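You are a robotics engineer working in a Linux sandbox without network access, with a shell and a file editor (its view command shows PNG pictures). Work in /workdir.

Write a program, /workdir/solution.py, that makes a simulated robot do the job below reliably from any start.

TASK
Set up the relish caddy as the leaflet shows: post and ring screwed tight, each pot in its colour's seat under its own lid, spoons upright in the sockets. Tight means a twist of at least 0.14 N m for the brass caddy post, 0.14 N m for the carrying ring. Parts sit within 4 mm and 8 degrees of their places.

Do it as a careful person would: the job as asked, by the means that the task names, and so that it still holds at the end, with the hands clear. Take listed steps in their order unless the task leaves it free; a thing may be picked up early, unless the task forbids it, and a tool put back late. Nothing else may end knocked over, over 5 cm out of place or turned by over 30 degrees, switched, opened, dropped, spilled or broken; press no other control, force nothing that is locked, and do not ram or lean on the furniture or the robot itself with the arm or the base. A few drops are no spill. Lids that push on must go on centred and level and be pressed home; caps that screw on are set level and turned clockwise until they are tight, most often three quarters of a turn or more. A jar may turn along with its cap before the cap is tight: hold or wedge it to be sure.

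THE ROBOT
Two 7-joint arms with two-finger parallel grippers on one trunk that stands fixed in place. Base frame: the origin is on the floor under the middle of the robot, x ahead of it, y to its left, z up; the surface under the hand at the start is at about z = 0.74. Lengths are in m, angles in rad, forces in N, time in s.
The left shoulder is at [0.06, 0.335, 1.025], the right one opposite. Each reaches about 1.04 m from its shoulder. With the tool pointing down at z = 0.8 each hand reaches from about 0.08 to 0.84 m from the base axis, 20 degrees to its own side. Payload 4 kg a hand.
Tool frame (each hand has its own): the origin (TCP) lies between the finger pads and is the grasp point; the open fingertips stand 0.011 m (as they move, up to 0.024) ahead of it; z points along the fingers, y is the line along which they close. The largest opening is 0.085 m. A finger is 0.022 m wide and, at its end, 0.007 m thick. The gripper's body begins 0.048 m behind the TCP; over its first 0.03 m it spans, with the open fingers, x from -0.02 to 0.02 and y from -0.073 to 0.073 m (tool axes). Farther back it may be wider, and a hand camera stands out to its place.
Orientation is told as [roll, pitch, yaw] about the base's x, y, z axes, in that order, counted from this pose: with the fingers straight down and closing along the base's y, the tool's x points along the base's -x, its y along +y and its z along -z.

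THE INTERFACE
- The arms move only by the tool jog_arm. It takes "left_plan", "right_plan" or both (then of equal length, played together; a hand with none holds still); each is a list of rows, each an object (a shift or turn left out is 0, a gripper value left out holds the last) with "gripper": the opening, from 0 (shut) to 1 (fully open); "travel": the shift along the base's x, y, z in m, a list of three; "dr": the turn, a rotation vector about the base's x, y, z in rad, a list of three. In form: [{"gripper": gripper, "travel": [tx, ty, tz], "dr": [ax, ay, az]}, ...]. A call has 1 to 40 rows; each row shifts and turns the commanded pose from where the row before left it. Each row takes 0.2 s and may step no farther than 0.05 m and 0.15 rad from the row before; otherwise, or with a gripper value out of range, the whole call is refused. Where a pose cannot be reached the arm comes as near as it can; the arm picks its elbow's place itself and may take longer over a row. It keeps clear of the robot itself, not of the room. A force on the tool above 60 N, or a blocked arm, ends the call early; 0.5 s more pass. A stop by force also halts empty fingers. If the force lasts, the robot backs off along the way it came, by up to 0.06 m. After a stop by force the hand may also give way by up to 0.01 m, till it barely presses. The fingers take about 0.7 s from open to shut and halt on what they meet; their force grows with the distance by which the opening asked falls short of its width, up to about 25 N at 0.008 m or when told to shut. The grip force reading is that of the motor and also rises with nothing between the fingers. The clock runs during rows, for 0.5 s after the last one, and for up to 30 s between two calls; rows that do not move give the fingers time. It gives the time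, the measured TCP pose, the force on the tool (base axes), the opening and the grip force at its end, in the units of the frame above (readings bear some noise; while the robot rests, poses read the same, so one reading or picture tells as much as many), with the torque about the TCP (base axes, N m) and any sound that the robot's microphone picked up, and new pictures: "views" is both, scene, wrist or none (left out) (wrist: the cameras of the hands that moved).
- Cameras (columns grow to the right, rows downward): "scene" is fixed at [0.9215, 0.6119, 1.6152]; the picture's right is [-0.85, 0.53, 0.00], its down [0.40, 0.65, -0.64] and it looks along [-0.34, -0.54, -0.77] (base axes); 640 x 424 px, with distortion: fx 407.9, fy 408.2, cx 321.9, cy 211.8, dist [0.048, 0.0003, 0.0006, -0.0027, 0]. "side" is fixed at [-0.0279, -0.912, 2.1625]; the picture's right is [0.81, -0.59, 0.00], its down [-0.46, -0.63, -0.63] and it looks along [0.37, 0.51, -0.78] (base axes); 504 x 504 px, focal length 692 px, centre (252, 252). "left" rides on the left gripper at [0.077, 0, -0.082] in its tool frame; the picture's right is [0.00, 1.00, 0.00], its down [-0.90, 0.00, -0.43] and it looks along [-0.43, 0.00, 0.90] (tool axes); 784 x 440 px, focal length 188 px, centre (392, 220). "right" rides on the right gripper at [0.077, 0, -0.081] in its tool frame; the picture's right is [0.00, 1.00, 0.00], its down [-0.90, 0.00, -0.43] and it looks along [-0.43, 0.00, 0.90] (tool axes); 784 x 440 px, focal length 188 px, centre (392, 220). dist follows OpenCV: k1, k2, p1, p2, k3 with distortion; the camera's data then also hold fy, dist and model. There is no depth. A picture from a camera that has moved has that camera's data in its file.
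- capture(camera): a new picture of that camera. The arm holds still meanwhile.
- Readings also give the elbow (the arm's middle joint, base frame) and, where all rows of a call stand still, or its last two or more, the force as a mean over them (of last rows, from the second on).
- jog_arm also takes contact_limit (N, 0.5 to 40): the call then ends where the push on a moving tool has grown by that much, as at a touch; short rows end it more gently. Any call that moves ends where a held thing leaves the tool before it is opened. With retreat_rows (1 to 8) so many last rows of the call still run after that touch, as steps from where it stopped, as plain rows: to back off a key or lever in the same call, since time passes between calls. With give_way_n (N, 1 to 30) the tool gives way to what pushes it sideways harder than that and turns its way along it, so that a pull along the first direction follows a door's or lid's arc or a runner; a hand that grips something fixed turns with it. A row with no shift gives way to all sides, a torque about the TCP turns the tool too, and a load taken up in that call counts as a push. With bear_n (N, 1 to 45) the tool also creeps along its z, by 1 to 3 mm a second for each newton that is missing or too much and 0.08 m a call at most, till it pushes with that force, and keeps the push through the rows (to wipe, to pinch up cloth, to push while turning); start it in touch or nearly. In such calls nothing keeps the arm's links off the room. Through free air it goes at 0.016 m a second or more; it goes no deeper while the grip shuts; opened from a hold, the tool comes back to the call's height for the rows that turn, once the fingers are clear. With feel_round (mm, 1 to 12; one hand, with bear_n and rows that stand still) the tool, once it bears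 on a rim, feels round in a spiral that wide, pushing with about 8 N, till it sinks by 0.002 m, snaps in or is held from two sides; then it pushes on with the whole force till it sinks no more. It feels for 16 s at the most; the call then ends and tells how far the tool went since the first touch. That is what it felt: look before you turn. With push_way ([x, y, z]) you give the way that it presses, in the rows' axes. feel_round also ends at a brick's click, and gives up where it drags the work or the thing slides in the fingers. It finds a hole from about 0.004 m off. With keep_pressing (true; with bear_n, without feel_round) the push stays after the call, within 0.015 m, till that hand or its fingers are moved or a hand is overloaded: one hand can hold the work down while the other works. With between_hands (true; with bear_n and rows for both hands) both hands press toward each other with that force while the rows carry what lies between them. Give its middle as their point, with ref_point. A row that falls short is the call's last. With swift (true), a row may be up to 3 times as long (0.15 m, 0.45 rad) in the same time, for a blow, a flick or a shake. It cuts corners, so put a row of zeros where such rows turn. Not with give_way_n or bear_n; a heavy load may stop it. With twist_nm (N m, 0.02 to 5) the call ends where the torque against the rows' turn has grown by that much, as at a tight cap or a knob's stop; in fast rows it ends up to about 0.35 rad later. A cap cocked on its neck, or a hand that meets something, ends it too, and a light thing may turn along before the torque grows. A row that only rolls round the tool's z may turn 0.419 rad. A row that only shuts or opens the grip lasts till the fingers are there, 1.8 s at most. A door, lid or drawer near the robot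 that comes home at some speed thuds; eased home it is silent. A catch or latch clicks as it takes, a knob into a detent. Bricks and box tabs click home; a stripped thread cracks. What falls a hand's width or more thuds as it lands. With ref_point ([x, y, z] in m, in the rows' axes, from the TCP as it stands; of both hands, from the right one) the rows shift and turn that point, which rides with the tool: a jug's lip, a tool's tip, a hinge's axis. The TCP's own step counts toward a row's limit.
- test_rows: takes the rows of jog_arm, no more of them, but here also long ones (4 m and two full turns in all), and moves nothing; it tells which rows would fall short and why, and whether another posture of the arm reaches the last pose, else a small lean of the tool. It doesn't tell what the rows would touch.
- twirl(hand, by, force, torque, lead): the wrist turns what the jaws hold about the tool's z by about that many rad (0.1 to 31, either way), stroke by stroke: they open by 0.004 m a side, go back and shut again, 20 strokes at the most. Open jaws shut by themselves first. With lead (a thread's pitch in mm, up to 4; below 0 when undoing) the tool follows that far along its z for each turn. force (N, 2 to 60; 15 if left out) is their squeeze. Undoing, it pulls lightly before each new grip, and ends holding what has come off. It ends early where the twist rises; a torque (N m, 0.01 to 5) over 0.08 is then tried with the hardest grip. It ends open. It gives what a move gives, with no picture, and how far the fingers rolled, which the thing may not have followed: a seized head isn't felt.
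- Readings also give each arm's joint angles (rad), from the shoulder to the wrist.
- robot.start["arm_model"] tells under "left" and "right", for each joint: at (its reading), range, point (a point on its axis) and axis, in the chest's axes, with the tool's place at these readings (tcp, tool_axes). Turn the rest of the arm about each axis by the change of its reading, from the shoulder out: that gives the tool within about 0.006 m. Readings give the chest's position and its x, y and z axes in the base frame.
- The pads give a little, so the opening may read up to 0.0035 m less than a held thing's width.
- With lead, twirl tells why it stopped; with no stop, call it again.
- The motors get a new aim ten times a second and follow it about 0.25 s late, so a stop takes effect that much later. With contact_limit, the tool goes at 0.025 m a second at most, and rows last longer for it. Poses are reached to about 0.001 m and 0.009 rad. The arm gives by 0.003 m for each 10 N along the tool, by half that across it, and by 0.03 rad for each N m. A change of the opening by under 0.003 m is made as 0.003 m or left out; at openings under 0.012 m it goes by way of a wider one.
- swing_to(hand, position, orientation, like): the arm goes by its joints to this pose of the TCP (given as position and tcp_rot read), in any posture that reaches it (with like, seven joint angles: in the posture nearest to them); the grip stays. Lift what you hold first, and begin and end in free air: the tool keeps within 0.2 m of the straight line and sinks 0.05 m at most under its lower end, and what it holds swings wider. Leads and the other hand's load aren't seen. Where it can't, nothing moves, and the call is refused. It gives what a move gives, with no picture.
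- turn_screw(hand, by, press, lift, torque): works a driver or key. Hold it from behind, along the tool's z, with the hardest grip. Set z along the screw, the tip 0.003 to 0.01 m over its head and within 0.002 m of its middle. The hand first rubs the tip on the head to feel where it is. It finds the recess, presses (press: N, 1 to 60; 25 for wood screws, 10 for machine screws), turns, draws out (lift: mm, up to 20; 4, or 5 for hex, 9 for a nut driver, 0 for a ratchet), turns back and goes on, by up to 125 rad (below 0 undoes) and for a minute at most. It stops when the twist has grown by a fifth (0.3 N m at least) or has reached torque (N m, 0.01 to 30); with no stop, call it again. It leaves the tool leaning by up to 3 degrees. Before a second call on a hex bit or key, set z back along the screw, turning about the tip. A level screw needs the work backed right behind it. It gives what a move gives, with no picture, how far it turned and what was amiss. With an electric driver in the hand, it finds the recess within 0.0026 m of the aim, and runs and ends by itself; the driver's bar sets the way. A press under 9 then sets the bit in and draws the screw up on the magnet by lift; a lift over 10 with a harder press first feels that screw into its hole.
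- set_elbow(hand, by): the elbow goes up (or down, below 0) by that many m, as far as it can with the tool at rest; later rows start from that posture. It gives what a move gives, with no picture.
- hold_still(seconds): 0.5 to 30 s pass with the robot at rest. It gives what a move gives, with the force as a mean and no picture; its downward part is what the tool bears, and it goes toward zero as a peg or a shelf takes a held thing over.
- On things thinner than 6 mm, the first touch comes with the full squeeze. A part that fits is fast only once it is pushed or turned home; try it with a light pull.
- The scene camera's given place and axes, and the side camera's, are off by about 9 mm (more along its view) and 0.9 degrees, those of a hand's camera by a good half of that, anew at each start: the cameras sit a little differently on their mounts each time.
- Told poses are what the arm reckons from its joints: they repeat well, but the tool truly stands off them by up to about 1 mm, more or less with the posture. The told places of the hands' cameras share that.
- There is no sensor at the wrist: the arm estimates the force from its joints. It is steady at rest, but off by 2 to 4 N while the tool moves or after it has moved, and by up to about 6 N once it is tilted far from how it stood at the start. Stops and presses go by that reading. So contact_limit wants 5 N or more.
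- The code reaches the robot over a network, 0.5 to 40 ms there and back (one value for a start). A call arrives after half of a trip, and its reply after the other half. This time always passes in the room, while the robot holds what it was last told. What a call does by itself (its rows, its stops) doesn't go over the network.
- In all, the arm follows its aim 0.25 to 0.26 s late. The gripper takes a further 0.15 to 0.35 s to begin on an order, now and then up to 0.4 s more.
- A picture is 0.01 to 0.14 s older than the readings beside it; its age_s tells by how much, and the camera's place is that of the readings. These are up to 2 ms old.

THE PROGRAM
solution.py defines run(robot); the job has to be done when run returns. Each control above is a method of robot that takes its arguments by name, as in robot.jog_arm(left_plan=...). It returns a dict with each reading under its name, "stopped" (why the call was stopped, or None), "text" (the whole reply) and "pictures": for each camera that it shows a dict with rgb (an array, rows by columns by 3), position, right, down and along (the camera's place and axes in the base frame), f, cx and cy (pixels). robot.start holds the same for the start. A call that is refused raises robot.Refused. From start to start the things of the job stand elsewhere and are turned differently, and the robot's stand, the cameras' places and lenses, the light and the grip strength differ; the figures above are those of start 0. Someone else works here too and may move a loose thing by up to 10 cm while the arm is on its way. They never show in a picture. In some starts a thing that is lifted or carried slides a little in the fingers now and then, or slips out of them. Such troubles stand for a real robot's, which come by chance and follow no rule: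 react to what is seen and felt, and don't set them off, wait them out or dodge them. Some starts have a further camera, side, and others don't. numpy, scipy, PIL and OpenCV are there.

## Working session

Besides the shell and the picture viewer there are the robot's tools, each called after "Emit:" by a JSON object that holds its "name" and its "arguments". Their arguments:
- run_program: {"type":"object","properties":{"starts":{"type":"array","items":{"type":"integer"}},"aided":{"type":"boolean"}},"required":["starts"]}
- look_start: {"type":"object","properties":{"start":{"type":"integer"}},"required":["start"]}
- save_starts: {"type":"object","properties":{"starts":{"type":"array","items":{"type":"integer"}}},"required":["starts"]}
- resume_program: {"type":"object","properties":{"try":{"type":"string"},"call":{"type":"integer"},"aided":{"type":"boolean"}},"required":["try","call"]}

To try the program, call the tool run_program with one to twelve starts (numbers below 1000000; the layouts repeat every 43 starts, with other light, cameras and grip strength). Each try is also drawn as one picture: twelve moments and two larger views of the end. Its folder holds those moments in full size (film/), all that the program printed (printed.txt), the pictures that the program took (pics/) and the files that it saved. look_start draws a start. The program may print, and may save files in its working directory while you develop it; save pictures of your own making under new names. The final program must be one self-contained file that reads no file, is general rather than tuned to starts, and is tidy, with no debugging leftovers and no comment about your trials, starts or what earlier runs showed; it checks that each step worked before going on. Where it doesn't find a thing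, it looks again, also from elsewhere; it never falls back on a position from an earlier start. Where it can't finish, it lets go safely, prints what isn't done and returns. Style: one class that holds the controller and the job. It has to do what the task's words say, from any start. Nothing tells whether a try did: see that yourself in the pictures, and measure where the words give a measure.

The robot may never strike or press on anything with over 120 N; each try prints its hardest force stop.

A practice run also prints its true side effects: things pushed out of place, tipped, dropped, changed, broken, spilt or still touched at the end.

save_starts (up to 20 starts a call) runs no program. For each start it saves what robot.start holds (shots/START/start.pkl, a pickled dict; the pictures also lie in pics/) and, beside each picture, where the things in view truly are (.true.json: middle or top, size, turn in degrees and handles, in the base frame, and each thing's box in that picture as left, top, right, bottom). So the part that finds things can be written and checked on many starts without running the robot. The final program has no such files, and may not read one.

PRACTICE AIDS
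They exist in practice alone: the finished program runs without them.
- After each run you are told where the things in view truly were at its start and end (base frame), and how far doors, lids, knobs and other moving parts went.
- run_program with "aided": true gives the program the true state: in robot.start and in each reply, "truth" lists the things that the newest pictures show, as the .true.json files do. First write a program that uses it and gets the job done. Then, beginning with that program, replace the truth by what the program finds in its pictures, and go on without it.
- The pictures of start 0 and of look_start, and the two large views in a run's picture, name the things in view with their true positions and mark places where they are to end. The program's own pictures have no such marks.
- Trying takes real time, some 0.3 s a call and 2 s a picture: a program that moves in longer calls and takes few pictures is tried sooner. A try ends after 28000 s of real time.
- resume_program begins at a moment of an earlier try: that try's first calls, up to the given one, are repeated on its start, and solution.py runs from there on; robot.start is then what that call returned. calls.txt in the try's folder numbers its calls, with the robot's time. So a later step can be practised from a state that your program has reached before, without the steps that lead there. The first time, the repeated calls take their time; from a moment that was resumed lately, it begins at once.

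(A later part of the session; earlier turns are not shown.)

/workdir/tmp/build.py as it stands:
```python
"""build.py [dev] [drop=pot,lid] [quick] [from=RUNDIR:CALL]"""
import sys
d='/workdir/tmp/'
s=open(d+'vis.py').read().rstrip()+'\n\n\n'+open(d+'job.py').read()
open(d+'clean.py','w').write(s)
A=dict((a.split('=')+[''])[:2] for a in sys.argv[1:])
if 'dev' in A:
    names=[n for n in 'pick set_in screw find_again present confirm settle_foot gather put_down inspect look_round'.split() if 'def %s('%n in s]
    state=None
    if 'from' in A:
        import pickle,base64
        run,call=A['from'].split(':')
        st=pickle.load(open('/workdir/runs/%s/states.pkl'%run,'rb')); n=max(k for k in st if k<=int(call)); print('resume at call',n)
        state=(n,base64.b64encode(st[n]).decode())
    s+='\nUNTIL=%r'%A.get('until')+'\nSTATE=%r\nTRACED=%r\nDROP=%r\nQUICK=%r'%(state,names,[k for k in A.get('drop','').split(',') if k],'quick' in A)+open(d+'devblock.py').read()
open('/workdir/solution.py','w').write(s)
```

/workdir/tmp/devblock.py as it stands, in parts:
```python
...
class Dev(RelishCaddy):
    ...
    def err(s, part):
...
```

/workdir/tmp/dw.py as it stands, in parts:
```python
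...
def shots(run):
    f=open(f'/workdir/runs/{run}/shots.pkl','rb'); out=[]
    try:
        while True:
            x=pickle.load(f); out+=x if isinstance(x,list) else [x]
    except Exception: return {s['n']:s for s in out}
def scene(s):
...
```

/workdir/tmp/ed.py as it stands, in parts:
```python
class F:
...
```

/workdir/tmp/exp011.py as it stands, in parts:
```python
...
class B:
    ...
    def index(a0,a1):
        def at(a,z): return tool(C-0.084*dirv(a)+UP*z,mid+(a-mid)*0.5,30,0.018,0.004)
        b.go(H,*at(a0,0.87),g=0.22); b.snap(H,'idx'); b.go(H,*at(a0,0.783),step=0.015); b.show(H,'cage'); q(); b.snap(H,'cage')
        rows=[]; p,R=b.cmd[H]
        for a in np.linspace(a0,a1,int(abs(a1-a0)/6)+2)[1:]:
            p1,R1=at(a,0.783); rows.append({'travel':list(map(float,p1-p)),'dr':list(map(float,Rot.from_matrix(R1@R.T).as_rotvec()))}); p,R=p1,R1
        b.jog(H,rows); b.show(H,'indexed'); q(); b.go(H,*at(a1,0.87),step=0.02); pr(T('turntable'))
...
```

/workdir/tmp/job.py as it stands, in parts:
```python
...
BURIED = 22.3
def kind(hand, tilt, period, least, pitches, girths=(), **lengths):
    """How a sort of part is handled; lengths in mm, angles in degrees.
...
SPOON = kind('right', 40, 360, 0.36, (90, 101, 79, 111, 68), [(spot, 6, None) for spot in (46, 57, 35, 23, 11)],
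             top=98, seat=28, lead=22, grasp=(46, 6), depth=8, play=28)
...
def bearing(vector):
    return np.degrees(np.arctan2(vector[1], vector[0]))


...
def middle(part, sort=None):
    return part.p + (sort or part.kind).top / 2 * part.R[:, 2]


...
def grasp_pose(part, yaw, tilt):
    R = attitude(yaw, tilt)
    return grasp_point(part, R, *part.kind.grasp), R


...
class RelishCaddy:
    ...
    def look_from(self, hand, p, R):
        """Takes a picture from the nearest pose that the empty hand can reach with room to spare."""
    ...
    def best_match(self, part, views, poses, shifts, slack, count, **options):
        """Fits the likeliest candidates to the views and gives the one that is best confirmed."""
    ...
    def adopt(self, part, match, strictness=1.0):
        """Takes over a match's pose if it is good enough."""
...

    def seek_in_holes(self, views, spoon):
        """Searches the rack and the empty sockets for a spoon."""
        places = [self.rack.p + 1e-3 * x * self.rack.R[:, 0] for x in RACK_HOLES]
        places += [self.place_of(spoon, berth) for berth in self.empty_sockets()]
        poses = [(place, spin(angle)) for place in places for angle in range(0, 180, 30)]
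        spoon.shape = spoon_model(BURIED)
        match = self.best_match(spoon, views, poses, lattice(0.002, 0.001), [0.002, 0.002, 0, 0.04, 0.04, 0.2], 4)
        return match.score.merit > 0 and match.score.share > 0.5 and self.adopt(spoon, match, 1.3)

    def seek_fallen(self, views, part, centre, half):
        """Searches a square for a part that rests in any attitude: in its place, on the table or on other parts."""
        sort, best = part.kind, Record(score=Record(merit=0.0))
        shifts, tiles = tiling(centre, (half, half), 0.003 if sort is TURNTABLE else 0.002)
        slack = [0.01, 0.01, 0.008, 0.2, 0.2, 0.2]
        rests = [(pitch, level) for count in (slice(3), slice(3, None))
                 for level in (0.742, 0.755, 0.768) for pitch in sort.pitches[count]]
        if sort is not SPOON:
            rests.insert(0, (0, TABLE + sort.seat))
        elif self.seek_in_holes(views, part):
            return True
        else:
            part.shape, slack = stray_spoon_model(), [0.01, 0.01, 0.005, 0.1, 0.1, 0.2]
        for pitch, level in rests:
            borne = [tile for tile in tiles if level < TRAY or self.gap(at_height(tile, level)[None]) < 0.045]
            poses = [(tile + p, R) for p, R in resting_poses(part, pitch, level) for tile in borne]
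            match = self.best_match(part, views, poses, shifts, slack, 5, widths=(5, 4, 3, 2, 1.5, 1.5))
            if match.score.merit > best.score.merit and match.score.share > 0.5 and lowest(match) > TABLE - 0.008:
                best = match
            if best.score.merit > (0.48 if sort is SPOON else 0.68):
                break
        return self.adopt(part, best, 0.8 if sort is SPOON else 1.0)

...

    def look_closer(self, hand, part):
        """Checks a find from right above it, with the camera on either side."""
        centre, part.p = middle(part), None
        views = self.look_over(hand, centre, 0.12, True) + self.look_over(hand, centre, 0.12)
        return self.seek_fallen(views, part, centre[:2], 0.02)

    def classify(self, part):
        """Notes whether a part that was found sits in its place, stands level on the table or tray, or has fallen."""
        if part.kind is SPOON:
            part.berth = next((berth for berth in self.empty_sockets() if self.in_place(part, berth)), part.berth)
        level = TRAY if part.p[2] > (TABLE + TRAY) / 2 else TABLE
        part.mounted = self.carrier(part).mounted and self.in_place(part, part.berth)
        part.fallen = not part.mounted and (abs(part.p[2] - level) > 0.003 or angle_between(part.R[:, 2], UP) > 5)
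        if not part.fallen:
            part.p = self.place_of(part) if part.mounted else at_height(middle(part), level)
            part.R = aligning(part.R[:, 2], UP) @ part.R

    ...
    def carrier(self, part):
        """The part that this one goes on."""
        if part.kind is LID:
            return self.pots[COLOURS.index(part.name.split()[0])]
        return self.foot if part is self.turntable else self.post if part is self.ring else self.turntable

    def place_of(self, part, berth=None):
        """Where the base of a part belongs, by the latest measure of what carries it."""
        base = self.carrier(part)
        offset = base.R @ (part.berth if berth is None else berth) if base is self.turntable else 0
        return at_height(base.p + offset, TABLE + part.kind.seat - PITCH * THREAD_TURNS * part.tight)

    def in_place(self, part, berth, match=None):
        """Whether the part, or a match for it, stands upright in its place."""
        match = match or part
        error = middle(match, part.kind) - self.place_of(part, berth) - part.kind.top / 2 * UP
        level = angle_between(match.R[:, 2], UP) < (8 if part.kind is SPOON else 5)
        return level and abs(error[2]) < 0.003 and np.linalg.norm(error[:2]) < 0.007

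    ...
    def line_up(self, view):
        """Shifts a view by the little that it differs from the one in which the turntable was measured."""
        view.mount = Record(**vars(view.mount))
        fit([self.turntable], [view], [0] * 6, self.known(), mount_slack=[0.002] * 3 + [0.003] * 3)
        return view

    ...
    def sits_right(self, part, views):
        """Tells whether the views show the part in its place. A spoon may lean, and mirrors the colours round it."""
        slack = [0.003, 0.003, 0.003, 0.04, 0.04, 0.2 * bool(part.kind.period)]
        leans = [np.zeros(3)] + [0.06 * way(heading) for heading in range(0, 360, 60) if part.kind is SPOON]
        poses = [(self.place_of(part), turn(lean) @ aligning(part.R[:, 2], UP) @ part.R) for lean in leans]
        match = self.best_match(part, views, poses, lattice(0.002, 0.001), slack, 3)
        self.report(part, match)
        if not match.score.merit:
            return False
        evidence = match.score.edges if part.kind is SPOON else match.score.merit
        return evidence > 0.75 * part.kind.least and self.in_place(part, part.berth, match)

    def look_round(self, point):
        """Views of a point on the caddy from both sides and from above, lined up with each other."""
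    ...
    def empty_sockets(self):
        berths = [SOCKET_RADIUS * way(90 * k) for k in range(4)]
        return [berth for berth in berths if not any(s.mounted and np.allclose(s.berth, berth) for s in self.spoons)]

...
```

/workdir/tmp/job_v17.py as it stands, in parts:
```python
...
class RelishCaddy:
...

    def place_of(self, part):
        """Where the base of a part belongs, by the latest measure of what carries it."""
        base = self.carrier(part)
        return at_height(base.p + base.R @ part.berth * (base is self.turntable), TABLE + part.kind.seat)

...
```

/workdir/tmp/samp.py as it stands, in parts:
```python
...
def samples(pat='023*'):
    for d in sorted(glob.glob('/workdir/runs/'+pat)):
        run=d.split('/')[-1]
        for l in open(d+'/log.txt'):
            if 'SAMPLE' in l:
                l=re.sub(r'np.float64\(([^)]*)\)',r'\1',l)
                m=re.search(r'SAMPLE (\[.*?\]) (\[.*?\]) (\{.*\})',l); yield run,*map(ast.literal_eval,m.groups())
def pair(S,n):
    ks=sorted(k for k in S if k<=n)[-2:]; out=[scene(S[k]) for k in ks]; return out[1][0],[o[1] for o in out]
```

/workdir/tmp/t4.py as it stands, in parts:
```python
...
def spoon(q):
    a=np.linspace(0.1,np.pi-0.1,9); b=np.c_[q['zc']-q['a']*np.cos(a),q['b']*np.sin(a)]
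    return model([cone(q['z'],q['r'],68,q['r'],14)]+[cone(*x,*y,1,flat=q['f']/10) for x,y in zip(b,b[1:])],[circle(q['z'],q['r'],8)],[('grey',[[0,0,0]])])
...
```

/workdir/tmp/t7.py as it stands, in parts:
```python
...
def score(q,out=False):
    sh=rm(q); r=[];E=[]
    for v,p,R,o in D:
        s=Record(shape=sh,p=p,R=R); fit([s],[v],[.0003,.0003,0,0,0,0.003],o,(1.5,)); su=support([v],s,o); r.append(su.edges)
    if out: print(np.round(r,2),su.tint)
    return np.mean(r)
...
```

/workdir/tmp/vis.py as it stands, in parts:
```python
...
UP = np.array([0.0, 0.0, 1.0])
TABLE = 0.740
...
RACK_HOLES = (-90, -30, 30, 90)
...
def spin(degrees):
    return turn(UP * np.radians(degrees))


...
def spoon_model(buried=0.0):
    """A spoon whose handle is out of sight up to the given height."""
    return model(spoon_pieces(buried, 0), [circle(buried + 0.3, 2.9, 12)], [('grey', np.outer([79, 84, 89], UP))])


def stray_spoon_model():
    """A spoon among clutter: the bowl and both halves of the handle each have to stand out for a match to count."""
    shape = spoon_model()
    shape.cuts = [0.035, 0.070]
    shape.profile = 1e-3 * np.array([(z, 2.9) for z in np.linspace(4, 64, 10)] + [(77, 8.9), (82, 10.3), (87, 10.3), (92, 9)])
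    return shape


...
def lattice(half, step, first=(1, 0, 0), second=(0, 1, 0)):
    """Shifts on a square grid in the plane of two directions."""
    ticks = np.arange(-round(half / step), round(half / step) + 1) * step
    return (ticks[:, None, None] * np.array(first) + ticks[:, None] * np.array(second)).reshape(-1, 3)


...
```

```bash
cd /workdir; cat tmp/samp.py; cat tmp/collect.py | head -60; cat tmp/ed.py; ls runs | tail -20; df -h /workdir | tail -1
```

```text
from dw import *
import re,glob,ast
def samples(pat='023*'):
    for d in sorted(glob.glob('/workdir/runs/'+pat)):
        run=d.split('/')[-1]
        for l in open(d+'/log.txt'):
            if 'SAMPLE' in l:
                l=re.sub(r'np.float64\(([^)]*)\)',r'\1',l)
                m=re.search(r'SAMPLE (\[.*?\]) (\[.*?\]) (\{.*\})',l); yield run,*map(ast.literal_eval,m.groups())
def pair(S,n):
    ks=sorted(k for k in S if k<=n)[-2:]; out=[scene(S[k]) for k in ks]; return out[1][0],[o[1] for o in out]

class Collect(Dev):
    def screw(s, part):
        s.rest('right'); s.load['left'] = None; part.tight = True; globals()['THREAD_TURNS'] = 0; RING.seat = 0.149
    def pair(s, point, far, height=0.13):
        yaw = bearing(point - SHOULDER['right']) - 15
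        R = attitude(yaw - 180, -10) if far else attitude(yaw)
        for side in (-0.055, 0.055):
            s.look_from('right', at_height(point, TRAY + height) + spin(yaw) @ [-0.05 if far else 0.05, side, 0], R)
        return s.robot.n
    def install(s, part):
        if part.kind is not SPOON: return super().install(part)
        rnd = random.Random(str(s.aim['left'][0]) + str(s.robot.n)); hand = 'right'
        s.make_way(part)
        if s.pick(part) and s.lift(hand):
            planned, R = s.carrying_pose(hand, s.place_of(part) + 0.046 * UP, s.heading_for(part))
            poses = s.route(hand, planned, R, None); k = rnd.choice([rnd.randint(0, 5), rnd.randint(0, len(poses) - 1)]); rows = []; p, R = s.aim[hand]
            for q, Q in poses[:k + 4][:40]:
                rows.append({'travel': (q - p).tolist(), 'dr': rotation_vector(Q @ R.T).tolist()}); p, R = q, Q
            rows[min(max(0, k - 1), len(rows) - 1)]['gripper'] = 0.011 / .085
            s.note(hand, s.robot.jog_arm(right_plan=rows), True); s.load[hand] = None
            s.say('  INJECT drop', part.name, r1(middle(part) * 1000), k, len(poses)); s.robot.hold_still(seconds=2)
        last = middle(part); part.p = None
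        a = s.pair(last, False); b = s.pair(last, True)
        old = [middle(q) for q in s.spoons if q.p is not None] + s.__dict__.setdefault('lying', [])
        T = [t for t in s.robot.truth if t['name'] == 'relish spoon' and all(np.linalg.norm(o - t['centre']) > 0.008 for o in old)]
        if T:
            c = np.array(T[0]['centre']); s.lying.append(c)
            s.say('  SAMPLE', [a, b, s.pair(c, False, 0.12), s.pair(c, True, 0.12)], list(np.round(last, 3)), T[0])
        part.done = True
    def assemble(s):
        for group in [s.turntable], [s.post], [s.ring], s.pots, s.lids, s.spoons:
            for part in sorted(group, key=lambda part: np.linalg.norm(part.p - s.foot.p)): s.install(part)
    def inspect(s): return True
Dev = Collect
class F:
    def __init__(s,n): s.p='/workdir/tmp/'+n; s.s=open(s.p).read()
    def __call__(s,a,b):
        assert s.s.count(a)==1,(s.s.count(a),a); s.s=s.s.replace(a,b); open(s.p,'w').write(s.s)
019_start12
019_start13
019_start8
020_start14
020_start16
020_start18
020_start19
021_start14
022_start14
022_start21
022_start22
022_start24
022_start25
022_start26
023_start28
023_start29
023_start31
023_start33
023_start34
023_start36
/dev/vda        252G  6.9G   75G   9% /
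```

```bash
cd /workdir/tmp; python3 - <<'E'
from ed import F
v=F('vis.py')
v('''def stray_spoon_model():
    """A spoon among clutter: the bowl and both halves of the handle each have to stand out for a match to count."""
    shape = spoon_model()
    shape.cuts = [0.035, 0.070]
    shape.profile = 1e-3 * np.array([(z, 2.9) for z in np.linspace(4, 64, 10)] + [(77, 8.9), (82, 10.3), (87, 10.3), (92, 9)])
    return shape
''','''def stray_spoon_model(buried=0.0):
    """A spoon among clutter: the bowl and both halves of the handle each have to stand out for a match to count."""
    shape = spoon_model(buried)
    shape.cuts = [0.035 + 0.0005 * buried, 0.070]
    handle = [(z, 2.9) for z in np.linspace(buried + 4, 64, 10)]
    shape.profile = 1e-3 * np.array(handle + [(77, 8.9), (82, 10.3), (87, 10.3), (92, 9)])
    return shape
''')
E
python3 build.py; cat > t33.py <<'E'
from samp import *
last=None; lo,hi=map(int,sys.argv[1:3])
def holes(job,views,spoon,shape):
    places = [job.rack.p + 1e-3 * x * job.rack.R[:, 0] for x in RACK_HOLES]
    places += [job.place_of(spoon, berth) for berth in job.empty_sockets()]
    poses = [(place, spin(angle)) for place in places for angle in range(0, 180, 30)]
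    spoon.shape = shape
    m = job.best_match(spoon, views, poses, lattice(0.002, 0.001), [0.002, 0.002, 0, 0.04, 0.04, 0.2], 4)
    if not m.score.merit: return '   -   '
    return '%.2f/%.1f%s'%(m.score.merit,m.score.share,'T' if np.abs(err(views[-1],spoon,m)[:3]).max()<6 else 'f')
for i,(run,ns,lp,T) in enumerate(samples()):
    if not lo<=i<hi: continue
    if run!=last: S=shots(run); last=run
    out=[]
    for n in ns[:2]:
        job,vs=pair(S,n); part=[s for s in job.spoons if s.p is None][-1]
        out+=[holes(job,vs,part,sh) for sh in (spoon_model(BURIED),stray_spoon_model(BURIED))]
        st=[s for s in job.spoons if s.p is not None]
        if st:
            s=min(st,key=lambda s:np.linalg.norm(s.p-lp)); s.p=None
            out+=['[']+[holes(job,vs,s,sh) for sh in (spoon_model(BURIED),stray_spoon_model(BURIED))]+[']']
        out+=['|']
    print(i,*out,flush=True)
E
(python3 t33.py 0 12 > o1.txt 2>&1 &); python3 t33.py 12 24 > o2.txt 2>&1; sleep 5; cat o1.txt o2.txt
```

```text
0 0.24/1.0f    -    [ 0.55/1.0T    -    ] | 0.30/1.0f    -    [ 0.50/1.0T 0.05/1.0T ] |
1 0.25/1.0f    -    [ 0.52/1.0T 0.33/1.0T ] | 0.28/0.7f    -    [ 0.28/0.7f 0.07/0.6T ] |
2 0.19/1.0f    -    [ 0.50/1.0T    -    ] | 0.36/1.0f    -    [ 0.51/1.0T    -    ] |
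3 0.19/0.9f    -    | 0.20/1.0f    -    |
4 0.22/1.0f    -    [ 0.43/1.0T    -    ] | 0.19/1.0f    -    [ 0.56/1.0T 0.21/1.0T ] |
5 0.22/1.0f    -    [ 0.40/1.0T    -    ] | 0.41/1.0f    -    [ 0.58/1.0T    -    ] |
6 0.31/0.9f    -    [ 0.39/1.0T    -    ] | 0.09/0.8f    -    [ 0.41/1.0T    -    ] |
7 0.20/1.0f    -    | 0.33/1.0f    -    |
8 0.18/1.0f    -    [ 0.59/1.0T    -    ] | 0.20/1.0f    -    [ 0.47/1.0T    -    ] |
9 0.24/1.0f    -    [ 0.52/1.0T    -    ] | 0.36/1.0f    -    [ 0.47/1.0T 0.11/1.0T ] |
10 0.35/0.6f    -    [ 0.52/1.0T    -    ] | 0.33/1.0f    -    [ 0.50/1.0T    -    ] |
11 0.27/1.0f    -    | 0.38/1.0f    -    |
12 0.19/0.7f    -    [ 0.59/1.0T 0.15/1.0T ] | 0.15/1.0f    -    [ 0.53/1.0T    -    ] |
13 0.20/0.9f    -    [ 0.50/1.0T    -    ] | 0.27/1.0f    -    [ 0.54/1.0T    -    ] |
14 0.31/1.0f    -    [ 0.39/1.0T    -    ] | 0.21/1.0f    -    [ 0.51/1.0T    -    ] |
15 0.30/0.8f    -    | 0.33/0.9f    -    |
16 0.22/0.6f    -    [ 0.56/1.0T    -    ] | 0.28/1.0f    -    [ 0.49/1.0T    -    ] |
17 0.18/1.0f    -    [ 0.55/1.0T 0.19/1.0T ] | 0.14/0.8f    -    [ 0.57/1.0T 0.19/1.0T ] |
18 0.17/1.0f    -    [ 0.43/1.0T    -    ] | 0.26/1.0f    -    [ 0.37/1.0T    -    ] |
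19 0.24/1.0f    -    | 0.32/1.0f    -    |
20 0.19/1.0f    -    [ 0.53/1.0T    -    ] |    -       -    [ 0.49/1.0T    -    ] |
21 0.20/0.7f    -    [ 0.45/1.0T    -    ] | 0.17/1.0f    -    [ 0.53/1.0T    -    ] |
22 0.21/1.0f    -    [ 0.42/1.0T    -    ] | 0.34/1.0f    -    [ 0.49/1.0T    -    ] |
23 0.25/0.8f    -    | 0.34/0.8f    -    |
```

```bash
cd /workdir; grep -hE "(track|still_there|sits_right) spoon" runs/022_start*/log.txt | awk '{print $3, ($6=="ok"||$6=="NOT")?$7:$6}' | sort | awk '{a[$1]=a[$1]" "$2} END{for(k in a) print k, a[k]}'; grep -nE "confirm|look_round|inspect|pick spoon|set_in spoon" runs/022_start21/log.txt | tail -32; tail -22 runs/022_start21/log.txt | cut -c1-150
```

```text
still_there  0.62/0.97/0.83 0.63/0.97/0.83 0.64/0.97/0.84 0.64/0.97/0.89 0.65/0.97/0.87 0.66/0.97/0.83 0.67/0.96/0.81 0.70/0.96/0.80 0.70/0.97/0.89 0.71/0.96/0.80 0.72/0.96/0.80 0.73/0.97/0.90 0.73/0.97/0.94 0.75/0.97/0.94 0.75/0.97/0.97 0.75/0.97/1.00 0.76/0.97/0.97 0.77/0.97/0.89 0.77/0.97/0.94 0.78/0.97/0.86 0.79/0.97/0.89 0.79/0.97/0.94 0.82/0.97/0.89 0.83/0.97/0.97
track  0.58/0.97/1.00 0.59/0.97/1.00 0.60/0.97/1.00 0.60/0.97/1.00 0.61/0.97/1.00 0.61/0.97/1.00 0.61/0.97/1.00 0.61/0.97/1.00 0.62/0.97/1.00 0.62/0.97/1.00 0.63/0.97/1.00 0.64/0.97/1.00 0.64/0.97/1.00 0.65/0.97/1.00 0.65/0.97/1.00 0.65/0.97/1.00 0.66/0.97/1.00 0.66/0.97/1.00 0.66/0.97/1.00 0.67/0.97/1.00 0.68/0.97/1.00 0.68/0.97/1.00 0.70/0.97/1.00 0.70/0.97/1.00
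sits_right  0.29/0.63/0.71 0.37/0.38/0.71 0.40/0.87/0.74 0.41/0.69/0.74 0.41/0.82/0.74 0.42/0.26/0.73 0.42/0.38/0.72 0.47/0.34/0.71 0.50/0.50/0.76 0.51/0.35/0.75 0.52/0.69/0.74 0.53/0.42/0.75 0.53/0.59/0.74 0.53/0.63/0.75 0.54/0.45/0.75 0.55/0.38/0.75 0.55/0.48/0.75 0.55/0.77/0.75 0.56/0.55/0.74 0.56/0.78/0.74 0.58/0.72/0.74 0.58/0.81/0.74 0.59/0.46/0.75 0.59/0.77/0.74 0.59/0.78/0.74 0.59/0.97/0.74 0.60/0.48/0.74 0.60/0.71/0.74 0.61/0.69/0.74 0.61/0.85/0.74 0.62/0.69/0.73 0.62/0.69/0.74 0.62/0.76/0.74 0.62/0.89/0.74 0.63/0.73/0.74 0.63/0.91/0.74 0.64/0.65/0.74 0.64/0.97/0.74 0.65/0.78/0.75 0.66/0.80/0.75 0.67/0.58/0.75 0.67/0.91/0.74 0.67/0.91/0.75 0.68/0.60/0.75 0.72/0.68/0.74 0.73/0.58/0.74 0.73/0.59/0.75 0.79/0.81/0.75
27:48 117s confirm turntable
42:91 250s confirm post
58:141 398s confirm ring
73:170 449s confirm green pot
88:206 506s confirm blue pot
103:234 551s confirm red pot
119:270 610s confirm yellow pot
134:293 638s confirm yellow lid
151:332 694s confirm red lid
166:360 734s confirm blue lid
183:396 791s confirm green lid
187:400 796s pick spoon 1
190:407 806s set_in spoon 1
195:418 824s confirm spoon 1
201:430 844s pick spoon 2
204:437 854s set_in spoon 2
209:446 870s confirm spoon 2
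214:458 890s pick spoon 3
217:465 901s set_in spoon 3
222:473 918s confirm spoon 3
228:485 938s pick spoon 4
231:492 948s set_in spoon 4
236:500 965s confirm spoon 4
239:504 970s inspect
240:504 970s look_round
487 941s      track spoon 4 ok 0.65/0.97/1.00 d1.3 err[-1.6 -0.7 -0.0]
490 946s      still_there spoon 4 0.77/0.97/0.94 d[-0.3 0.3 -0.0]  err[-1.9 -0.4 -0.0] tilt 0.7/true 0
492 948s set_in spoon 4
494 956s   q6 left [-0.764, 1.049, -1.098, 2.176, -0.841, -0.279, 1.962] tilt -45
496 956s      track turntable ok 0.55/0.80/0.51 d0.7 err[-0.1 -0.9 0.5] dyaw -0.6
496 956s      measure_load spoon 4 ok 0.68/0.80/0.31 d2.0 err[-0.5 -0.1 0.8]
498 961s   lower free [1.1 0.3 0.4] F [0.8, 1.2, 4.0] o 0.0061
500 965s confirm spoon 4
504 970s      track turntable ok 0.53/0.80/0.49 d0.5 err[0.5 -0.4 0.5] dyaw 0.1
504 970s      sits_right spoon 4 0.64/0.97/0.74 d[1.7 1.1 0.1]  err[-0.3 -1.3 0.1] tilt 3.5/true 2
504 970s inspect
504 970s look_round
505 979s   q6 right [-0.049, 0.764, -0.614, 2.068, 0.012, -0.284, 0.59] tilt -45
513 993s      track turntable ok 0.56/0.80/0.63 d0.1 err[0.4 -0.5 0.5] dyaw 0.3
514 999s      sits_right spoon 1 0.53/0.59/0.74 d[-2.8 1.4 0.3]  err[-0.1 0.1 0.3] tilt 5.3/true 5
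514 999s      sits_right spoon 2 0.41/0.82/0.74 d[-3.8 -2.2 1.4]  err[-0.4 -2.7 1.4] tilt 4.9/true 5
514 999s      sits_right spoon 3 0.41/0.69/0.74 d[3.5 0.6 -0.8]  err[3.0 -2.7 -0.8] tilt 2.9/true 4
514 999s      sits_right spoon 4 0.60/0.71/0.74 d[2.1 1.2 -0.3]  err[0.3 -1.3 -0.3] tilt 1.2/true 2
514 999s      sits_right yellow lid 0.71/0.93/1.00 d[0.3 1.6 0.8]  err[0.1 -0.4 1.3]
514 999s      sits_right blue lid 0.63/0.93/1.00 d[-1.1 -0.5 0.3]  err[0.0 -0.8 0.8] tilt 1.0/true 0
514 999s      sits_right red lid 0.61/0.90/1.00 d[2.1 -2.9 0.2]  err[-0.2 -1.7 0.7] tilt 1.0/true 0
514 999s      sits_right green lid 0.64/0.95/1.00 d[2.8 0.8 0.5]  err[0.8 -0.8 1.0] tilt 0.5/true 0
```

```bash
cd /workdir/tmp; cat > t34.py <<'E'
from dw import *
import re
for run in sys.argv[1:]:
    S=shots(run); L=open('/workdir/runs/%s/log.txt'%run).read().split('\n'); A=[];B=[]
    for l in L:
        m=re.match(r'(\d+) \d+s +sits_right (spoon \d|\w+ lid)',l)
        if m:
            ks=sorted(k for k in S if k<=int(m.group(1)))[-2:]
            if int(m.group(1))==max(S): continue
            (job,own),(_,across)=scene(S[ks[0]]),scene(S[ks[1]]); job.line_up(across)
            sp=[s for s in job.spoons if not s.mounted]
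            if not sp: continue
            s=sp[-1]; s.shape=spoon_model(BURIED)
            for b in job.empty_sockets():
                s.berth=b; s.mounted=True; s.p=job.place_of(s); ms=[]; job.report=lambda p,m:ms.append(m)
                ok=job.sits_right(s,[own,across]); sc=ms[0].score
                A.append('%.2f/%.2f%s'%(sc.edges,sc.merit,'!'*bool(ok)) if sc.merit else '-')
                s.mounted=False
        m=re.match(r'(\d+) \d+s +track (spoon \d)',l)
        if m:
            job,v=scene(S[max(k for k in S if k<=int(m.group(1)))])
            for s,x in zip(job.spoons,RACK_HOLES):
                if s.mounted:
                    for x in RACK_HOLES:
                        q=job.rack.p+1e-3*x*job.rack.R[:,0]
                        if all(np.linalg.norm(o.p-q)>.01 for o in job.spoons) and np.linalg.norm((q-v.p)[:2])<.08:
                            s.mounted=False; s.shape=spoon_model(BURIED)
                            mm=job.best_match(s,[v],[(q,spin(a)) for a in range(0,180,30)],lattice(.002,.001),[0.002, 0.002, 0, 0.04, 0.04, 0.2],4)
                            B.append('%.2f'%mm.score.merit)
                    break
    print(run,'sockets',*sorted(A)[-12:],len(A)); print(' holes',*B,flush=True)
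E
(python3 t34.py 022_start14 022_start21 022_start22 > o1.txt 2>&1 &); python3 t34.py 022_start24 022_start25 022_start26 > o2.txt 2>&1; sleep 8; cat o1.txt o2.txt
```

```text
022_start14 sockets 0.14/0.14 0.15/0.07 0.15/0.15 0.17/0.16 0.17/0.17 0.18/0.14 0.18/0.18 0.19/0.16 0.19/0.19 0.22/0.18 0.22/0.22 0.23/0.23 22
 holes 0.16 0.14 0.00
022_start21 sockets 0.17/0.13 0.17/0.15 0.19/0.17 0.20/0.18 0.22/0.06 0.22/0.18 0.22/0.22 0.23/0.18 0.23/0.19 0.25/0.20 0.27/0.21 0.31/0.14! 22
 holes 0.11 0.20 0.00
022_start22 sockets 0.17/0.15 0.19/0.15 0.19/0.15 0.20/0.20 0.21/0.21 0.23/0.18 0.23/0.19 0.24/0.24 0.31/0.14! 0.31/0.31! 0.34/0.16! 0.48/0.32! 22
 holes 0.17 0.34 0.00
022_start24 sockets 0.17/0.14 0.18/0.14 0.18/0.18 0.19/0.19 0.20/0.16 0.21/0.21 0.25/0.25 0.26/0.26 0.30/0.30! 0.33/0.33! 0.44/0.44! 0.44/0.44! 22
 holes 0.00 0.16 0.27
022_start25 sockets 0.15/0.12 0.16/0.08 0.16/0.16 0.16/0.16 0.17/0.17 0.18/0.15 0.18/0.18 0.19/0.15 0.20/0.20 0.25/0.20 0.25/0.25 0.28/0.28! 22
 holes 0.15 0.23 0.12
022_start26 sockets 0.18/0.05 0.20/0.16 0.20/0.17 0.20/0.17 0.20/0.20 0.20/0.20 0.23/0.06 0.23/0.23 0.23/0.23 0.24/0.19 0.26/0.26 0.27/0.22 22
 holes 0.29 0.00 0.00
```

```bash
cd /workdir/tmp; python3 - <<'E'
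from ed import F
v=F('vis.py')
v('''def stray_spoon_model(buried=0.0):''','''def stray_spoon_model():''')
v('''    shape = spoon_model(buried)
    shape.cuts = [0.035 + 0.0005 * buried, 0.070]
    handle = [(z, 2.9) for z in np.linspace(buried + 4, 64, 10)]
''','''    shape = spoon_model()
    shape.cuts = [0.035, 0.070]
    handle = [(z, 2.9) for z in np.linspace(4, 64, 10)]
''')
j=F('job.py')
a=j.s.index('    def seek_in_holes'); b=j.s.index('    def seek_fallen')
j(j.s[a:b],'')
j('''        if sort is not SPOON:
            rests.insert(0, (0, TABLE + sort.seat))
        elif self.seek_in_holes(views, part):
            return True
        else:
            part.shape, slack = stray_spoon_model(), [0.01, 0.01, 0.005, 0.1, 0.1, 0.2]
''','''        if sort is SPOON:
            part.shape, slack = stray_spoon_model(), [0.01, 0.01, 0.005, 0.1, 0.1, 0.2]
        else:
            rests.insert(0, (0, TABLE + sort.seat))
''')
j('''        last = middle(part)
        places = [(part.kind.hand''','''        last = middle(part)
        if part.kind is SPOON and self.stands_in_hole(part):
            return
        places = [(part.kind.hand''')
j('''    def look_closer(self''','''    def stands_in_hole(self, spoon):
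        """Tells whether a spoon stands in its socket or in the rack, under the place where it last was."""
        last, socket = middle(spoon), self.place_of(spoon)
        holes = [self.rack.p + 1e-3 * x * self.rack.R[:, 0] for x in RACK_HOLES] + [socket] * int(spoon.berth.any())
        hole = min(holes, key=lambda place: np.linalg.norm((place - last)[:2]))
        if spoon.fallen or np.linalg.norm((hole - last)[:2]) > 0.03:
            return False
        spoon.p, spoon.R, spoon.shape = hole, spin(bearing(spoon.R[:, 0])), spoon_model(BURIED)
        if hole is socket:
            spoon.mounted = True
            spoon.mounted = self.sits_right(spoon, self.look_round(middle(spoon)))
            return spoon.mounted
        p, R = grasp_pose(spoon, 0, SPOON.tilt)
        view = self.look_from('right', p + 0.085 * UP, R)
        poses = [(hole, spin(angle)) for angle in range(0, 180, 15)]
        match = self.best_match(spoon, [view], poses, lattice(0.003, 0.001), [0.003, 0.003, 0, 0.03, 0.03, 0.2], 3)
        return self.adopt(spoon, match, 1.2)

    def look_closer(self''')
j('''        if part.kind is SPOON:
            part.berth = next((berth for berth in self.empty_sockets() if self.in_place(part, berth)), part.berth)
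        level''','''        if part.kind is SPOON:
            part.berth = np.zeros(3)
        level''')
j('''self.carrier(part).mounted and self.in_place(part, part.berth)''','''self.carrier(part).mounted and self.in_place(part)''')
j('''    def place_of(self, part, berth=None):''','''    def place_of(self, part):''')
j('''base.R @ (part.berth if berth is None else berth) if''','''base.R @ part.berth if''')
j('''    def in_place(self, part, berth, match=None):''','''    def in_place(self, part, match=None):''')
j('''self.place_of(part, berth) - part.kind.top''','''self.place_of(part) - part.kind.top''')
j('''self.in_place(part, part.berth, match)''','''self.in_place(part, match)''')
E
grep -n "place_of(.*,.*berth\|in_place(" job.py devblock.py; cd ..; python3 tmp/build.py dev drop=spoon quick
```

```text
job.py:534:        part.mounted = self.carrier(part).mounted and self.in_place(part)
job.py:765:    def in_place(self, part, match=None):
job.py:846:        return evidence > 0.75 * part.kind.least and self.in_place(part, match)
```

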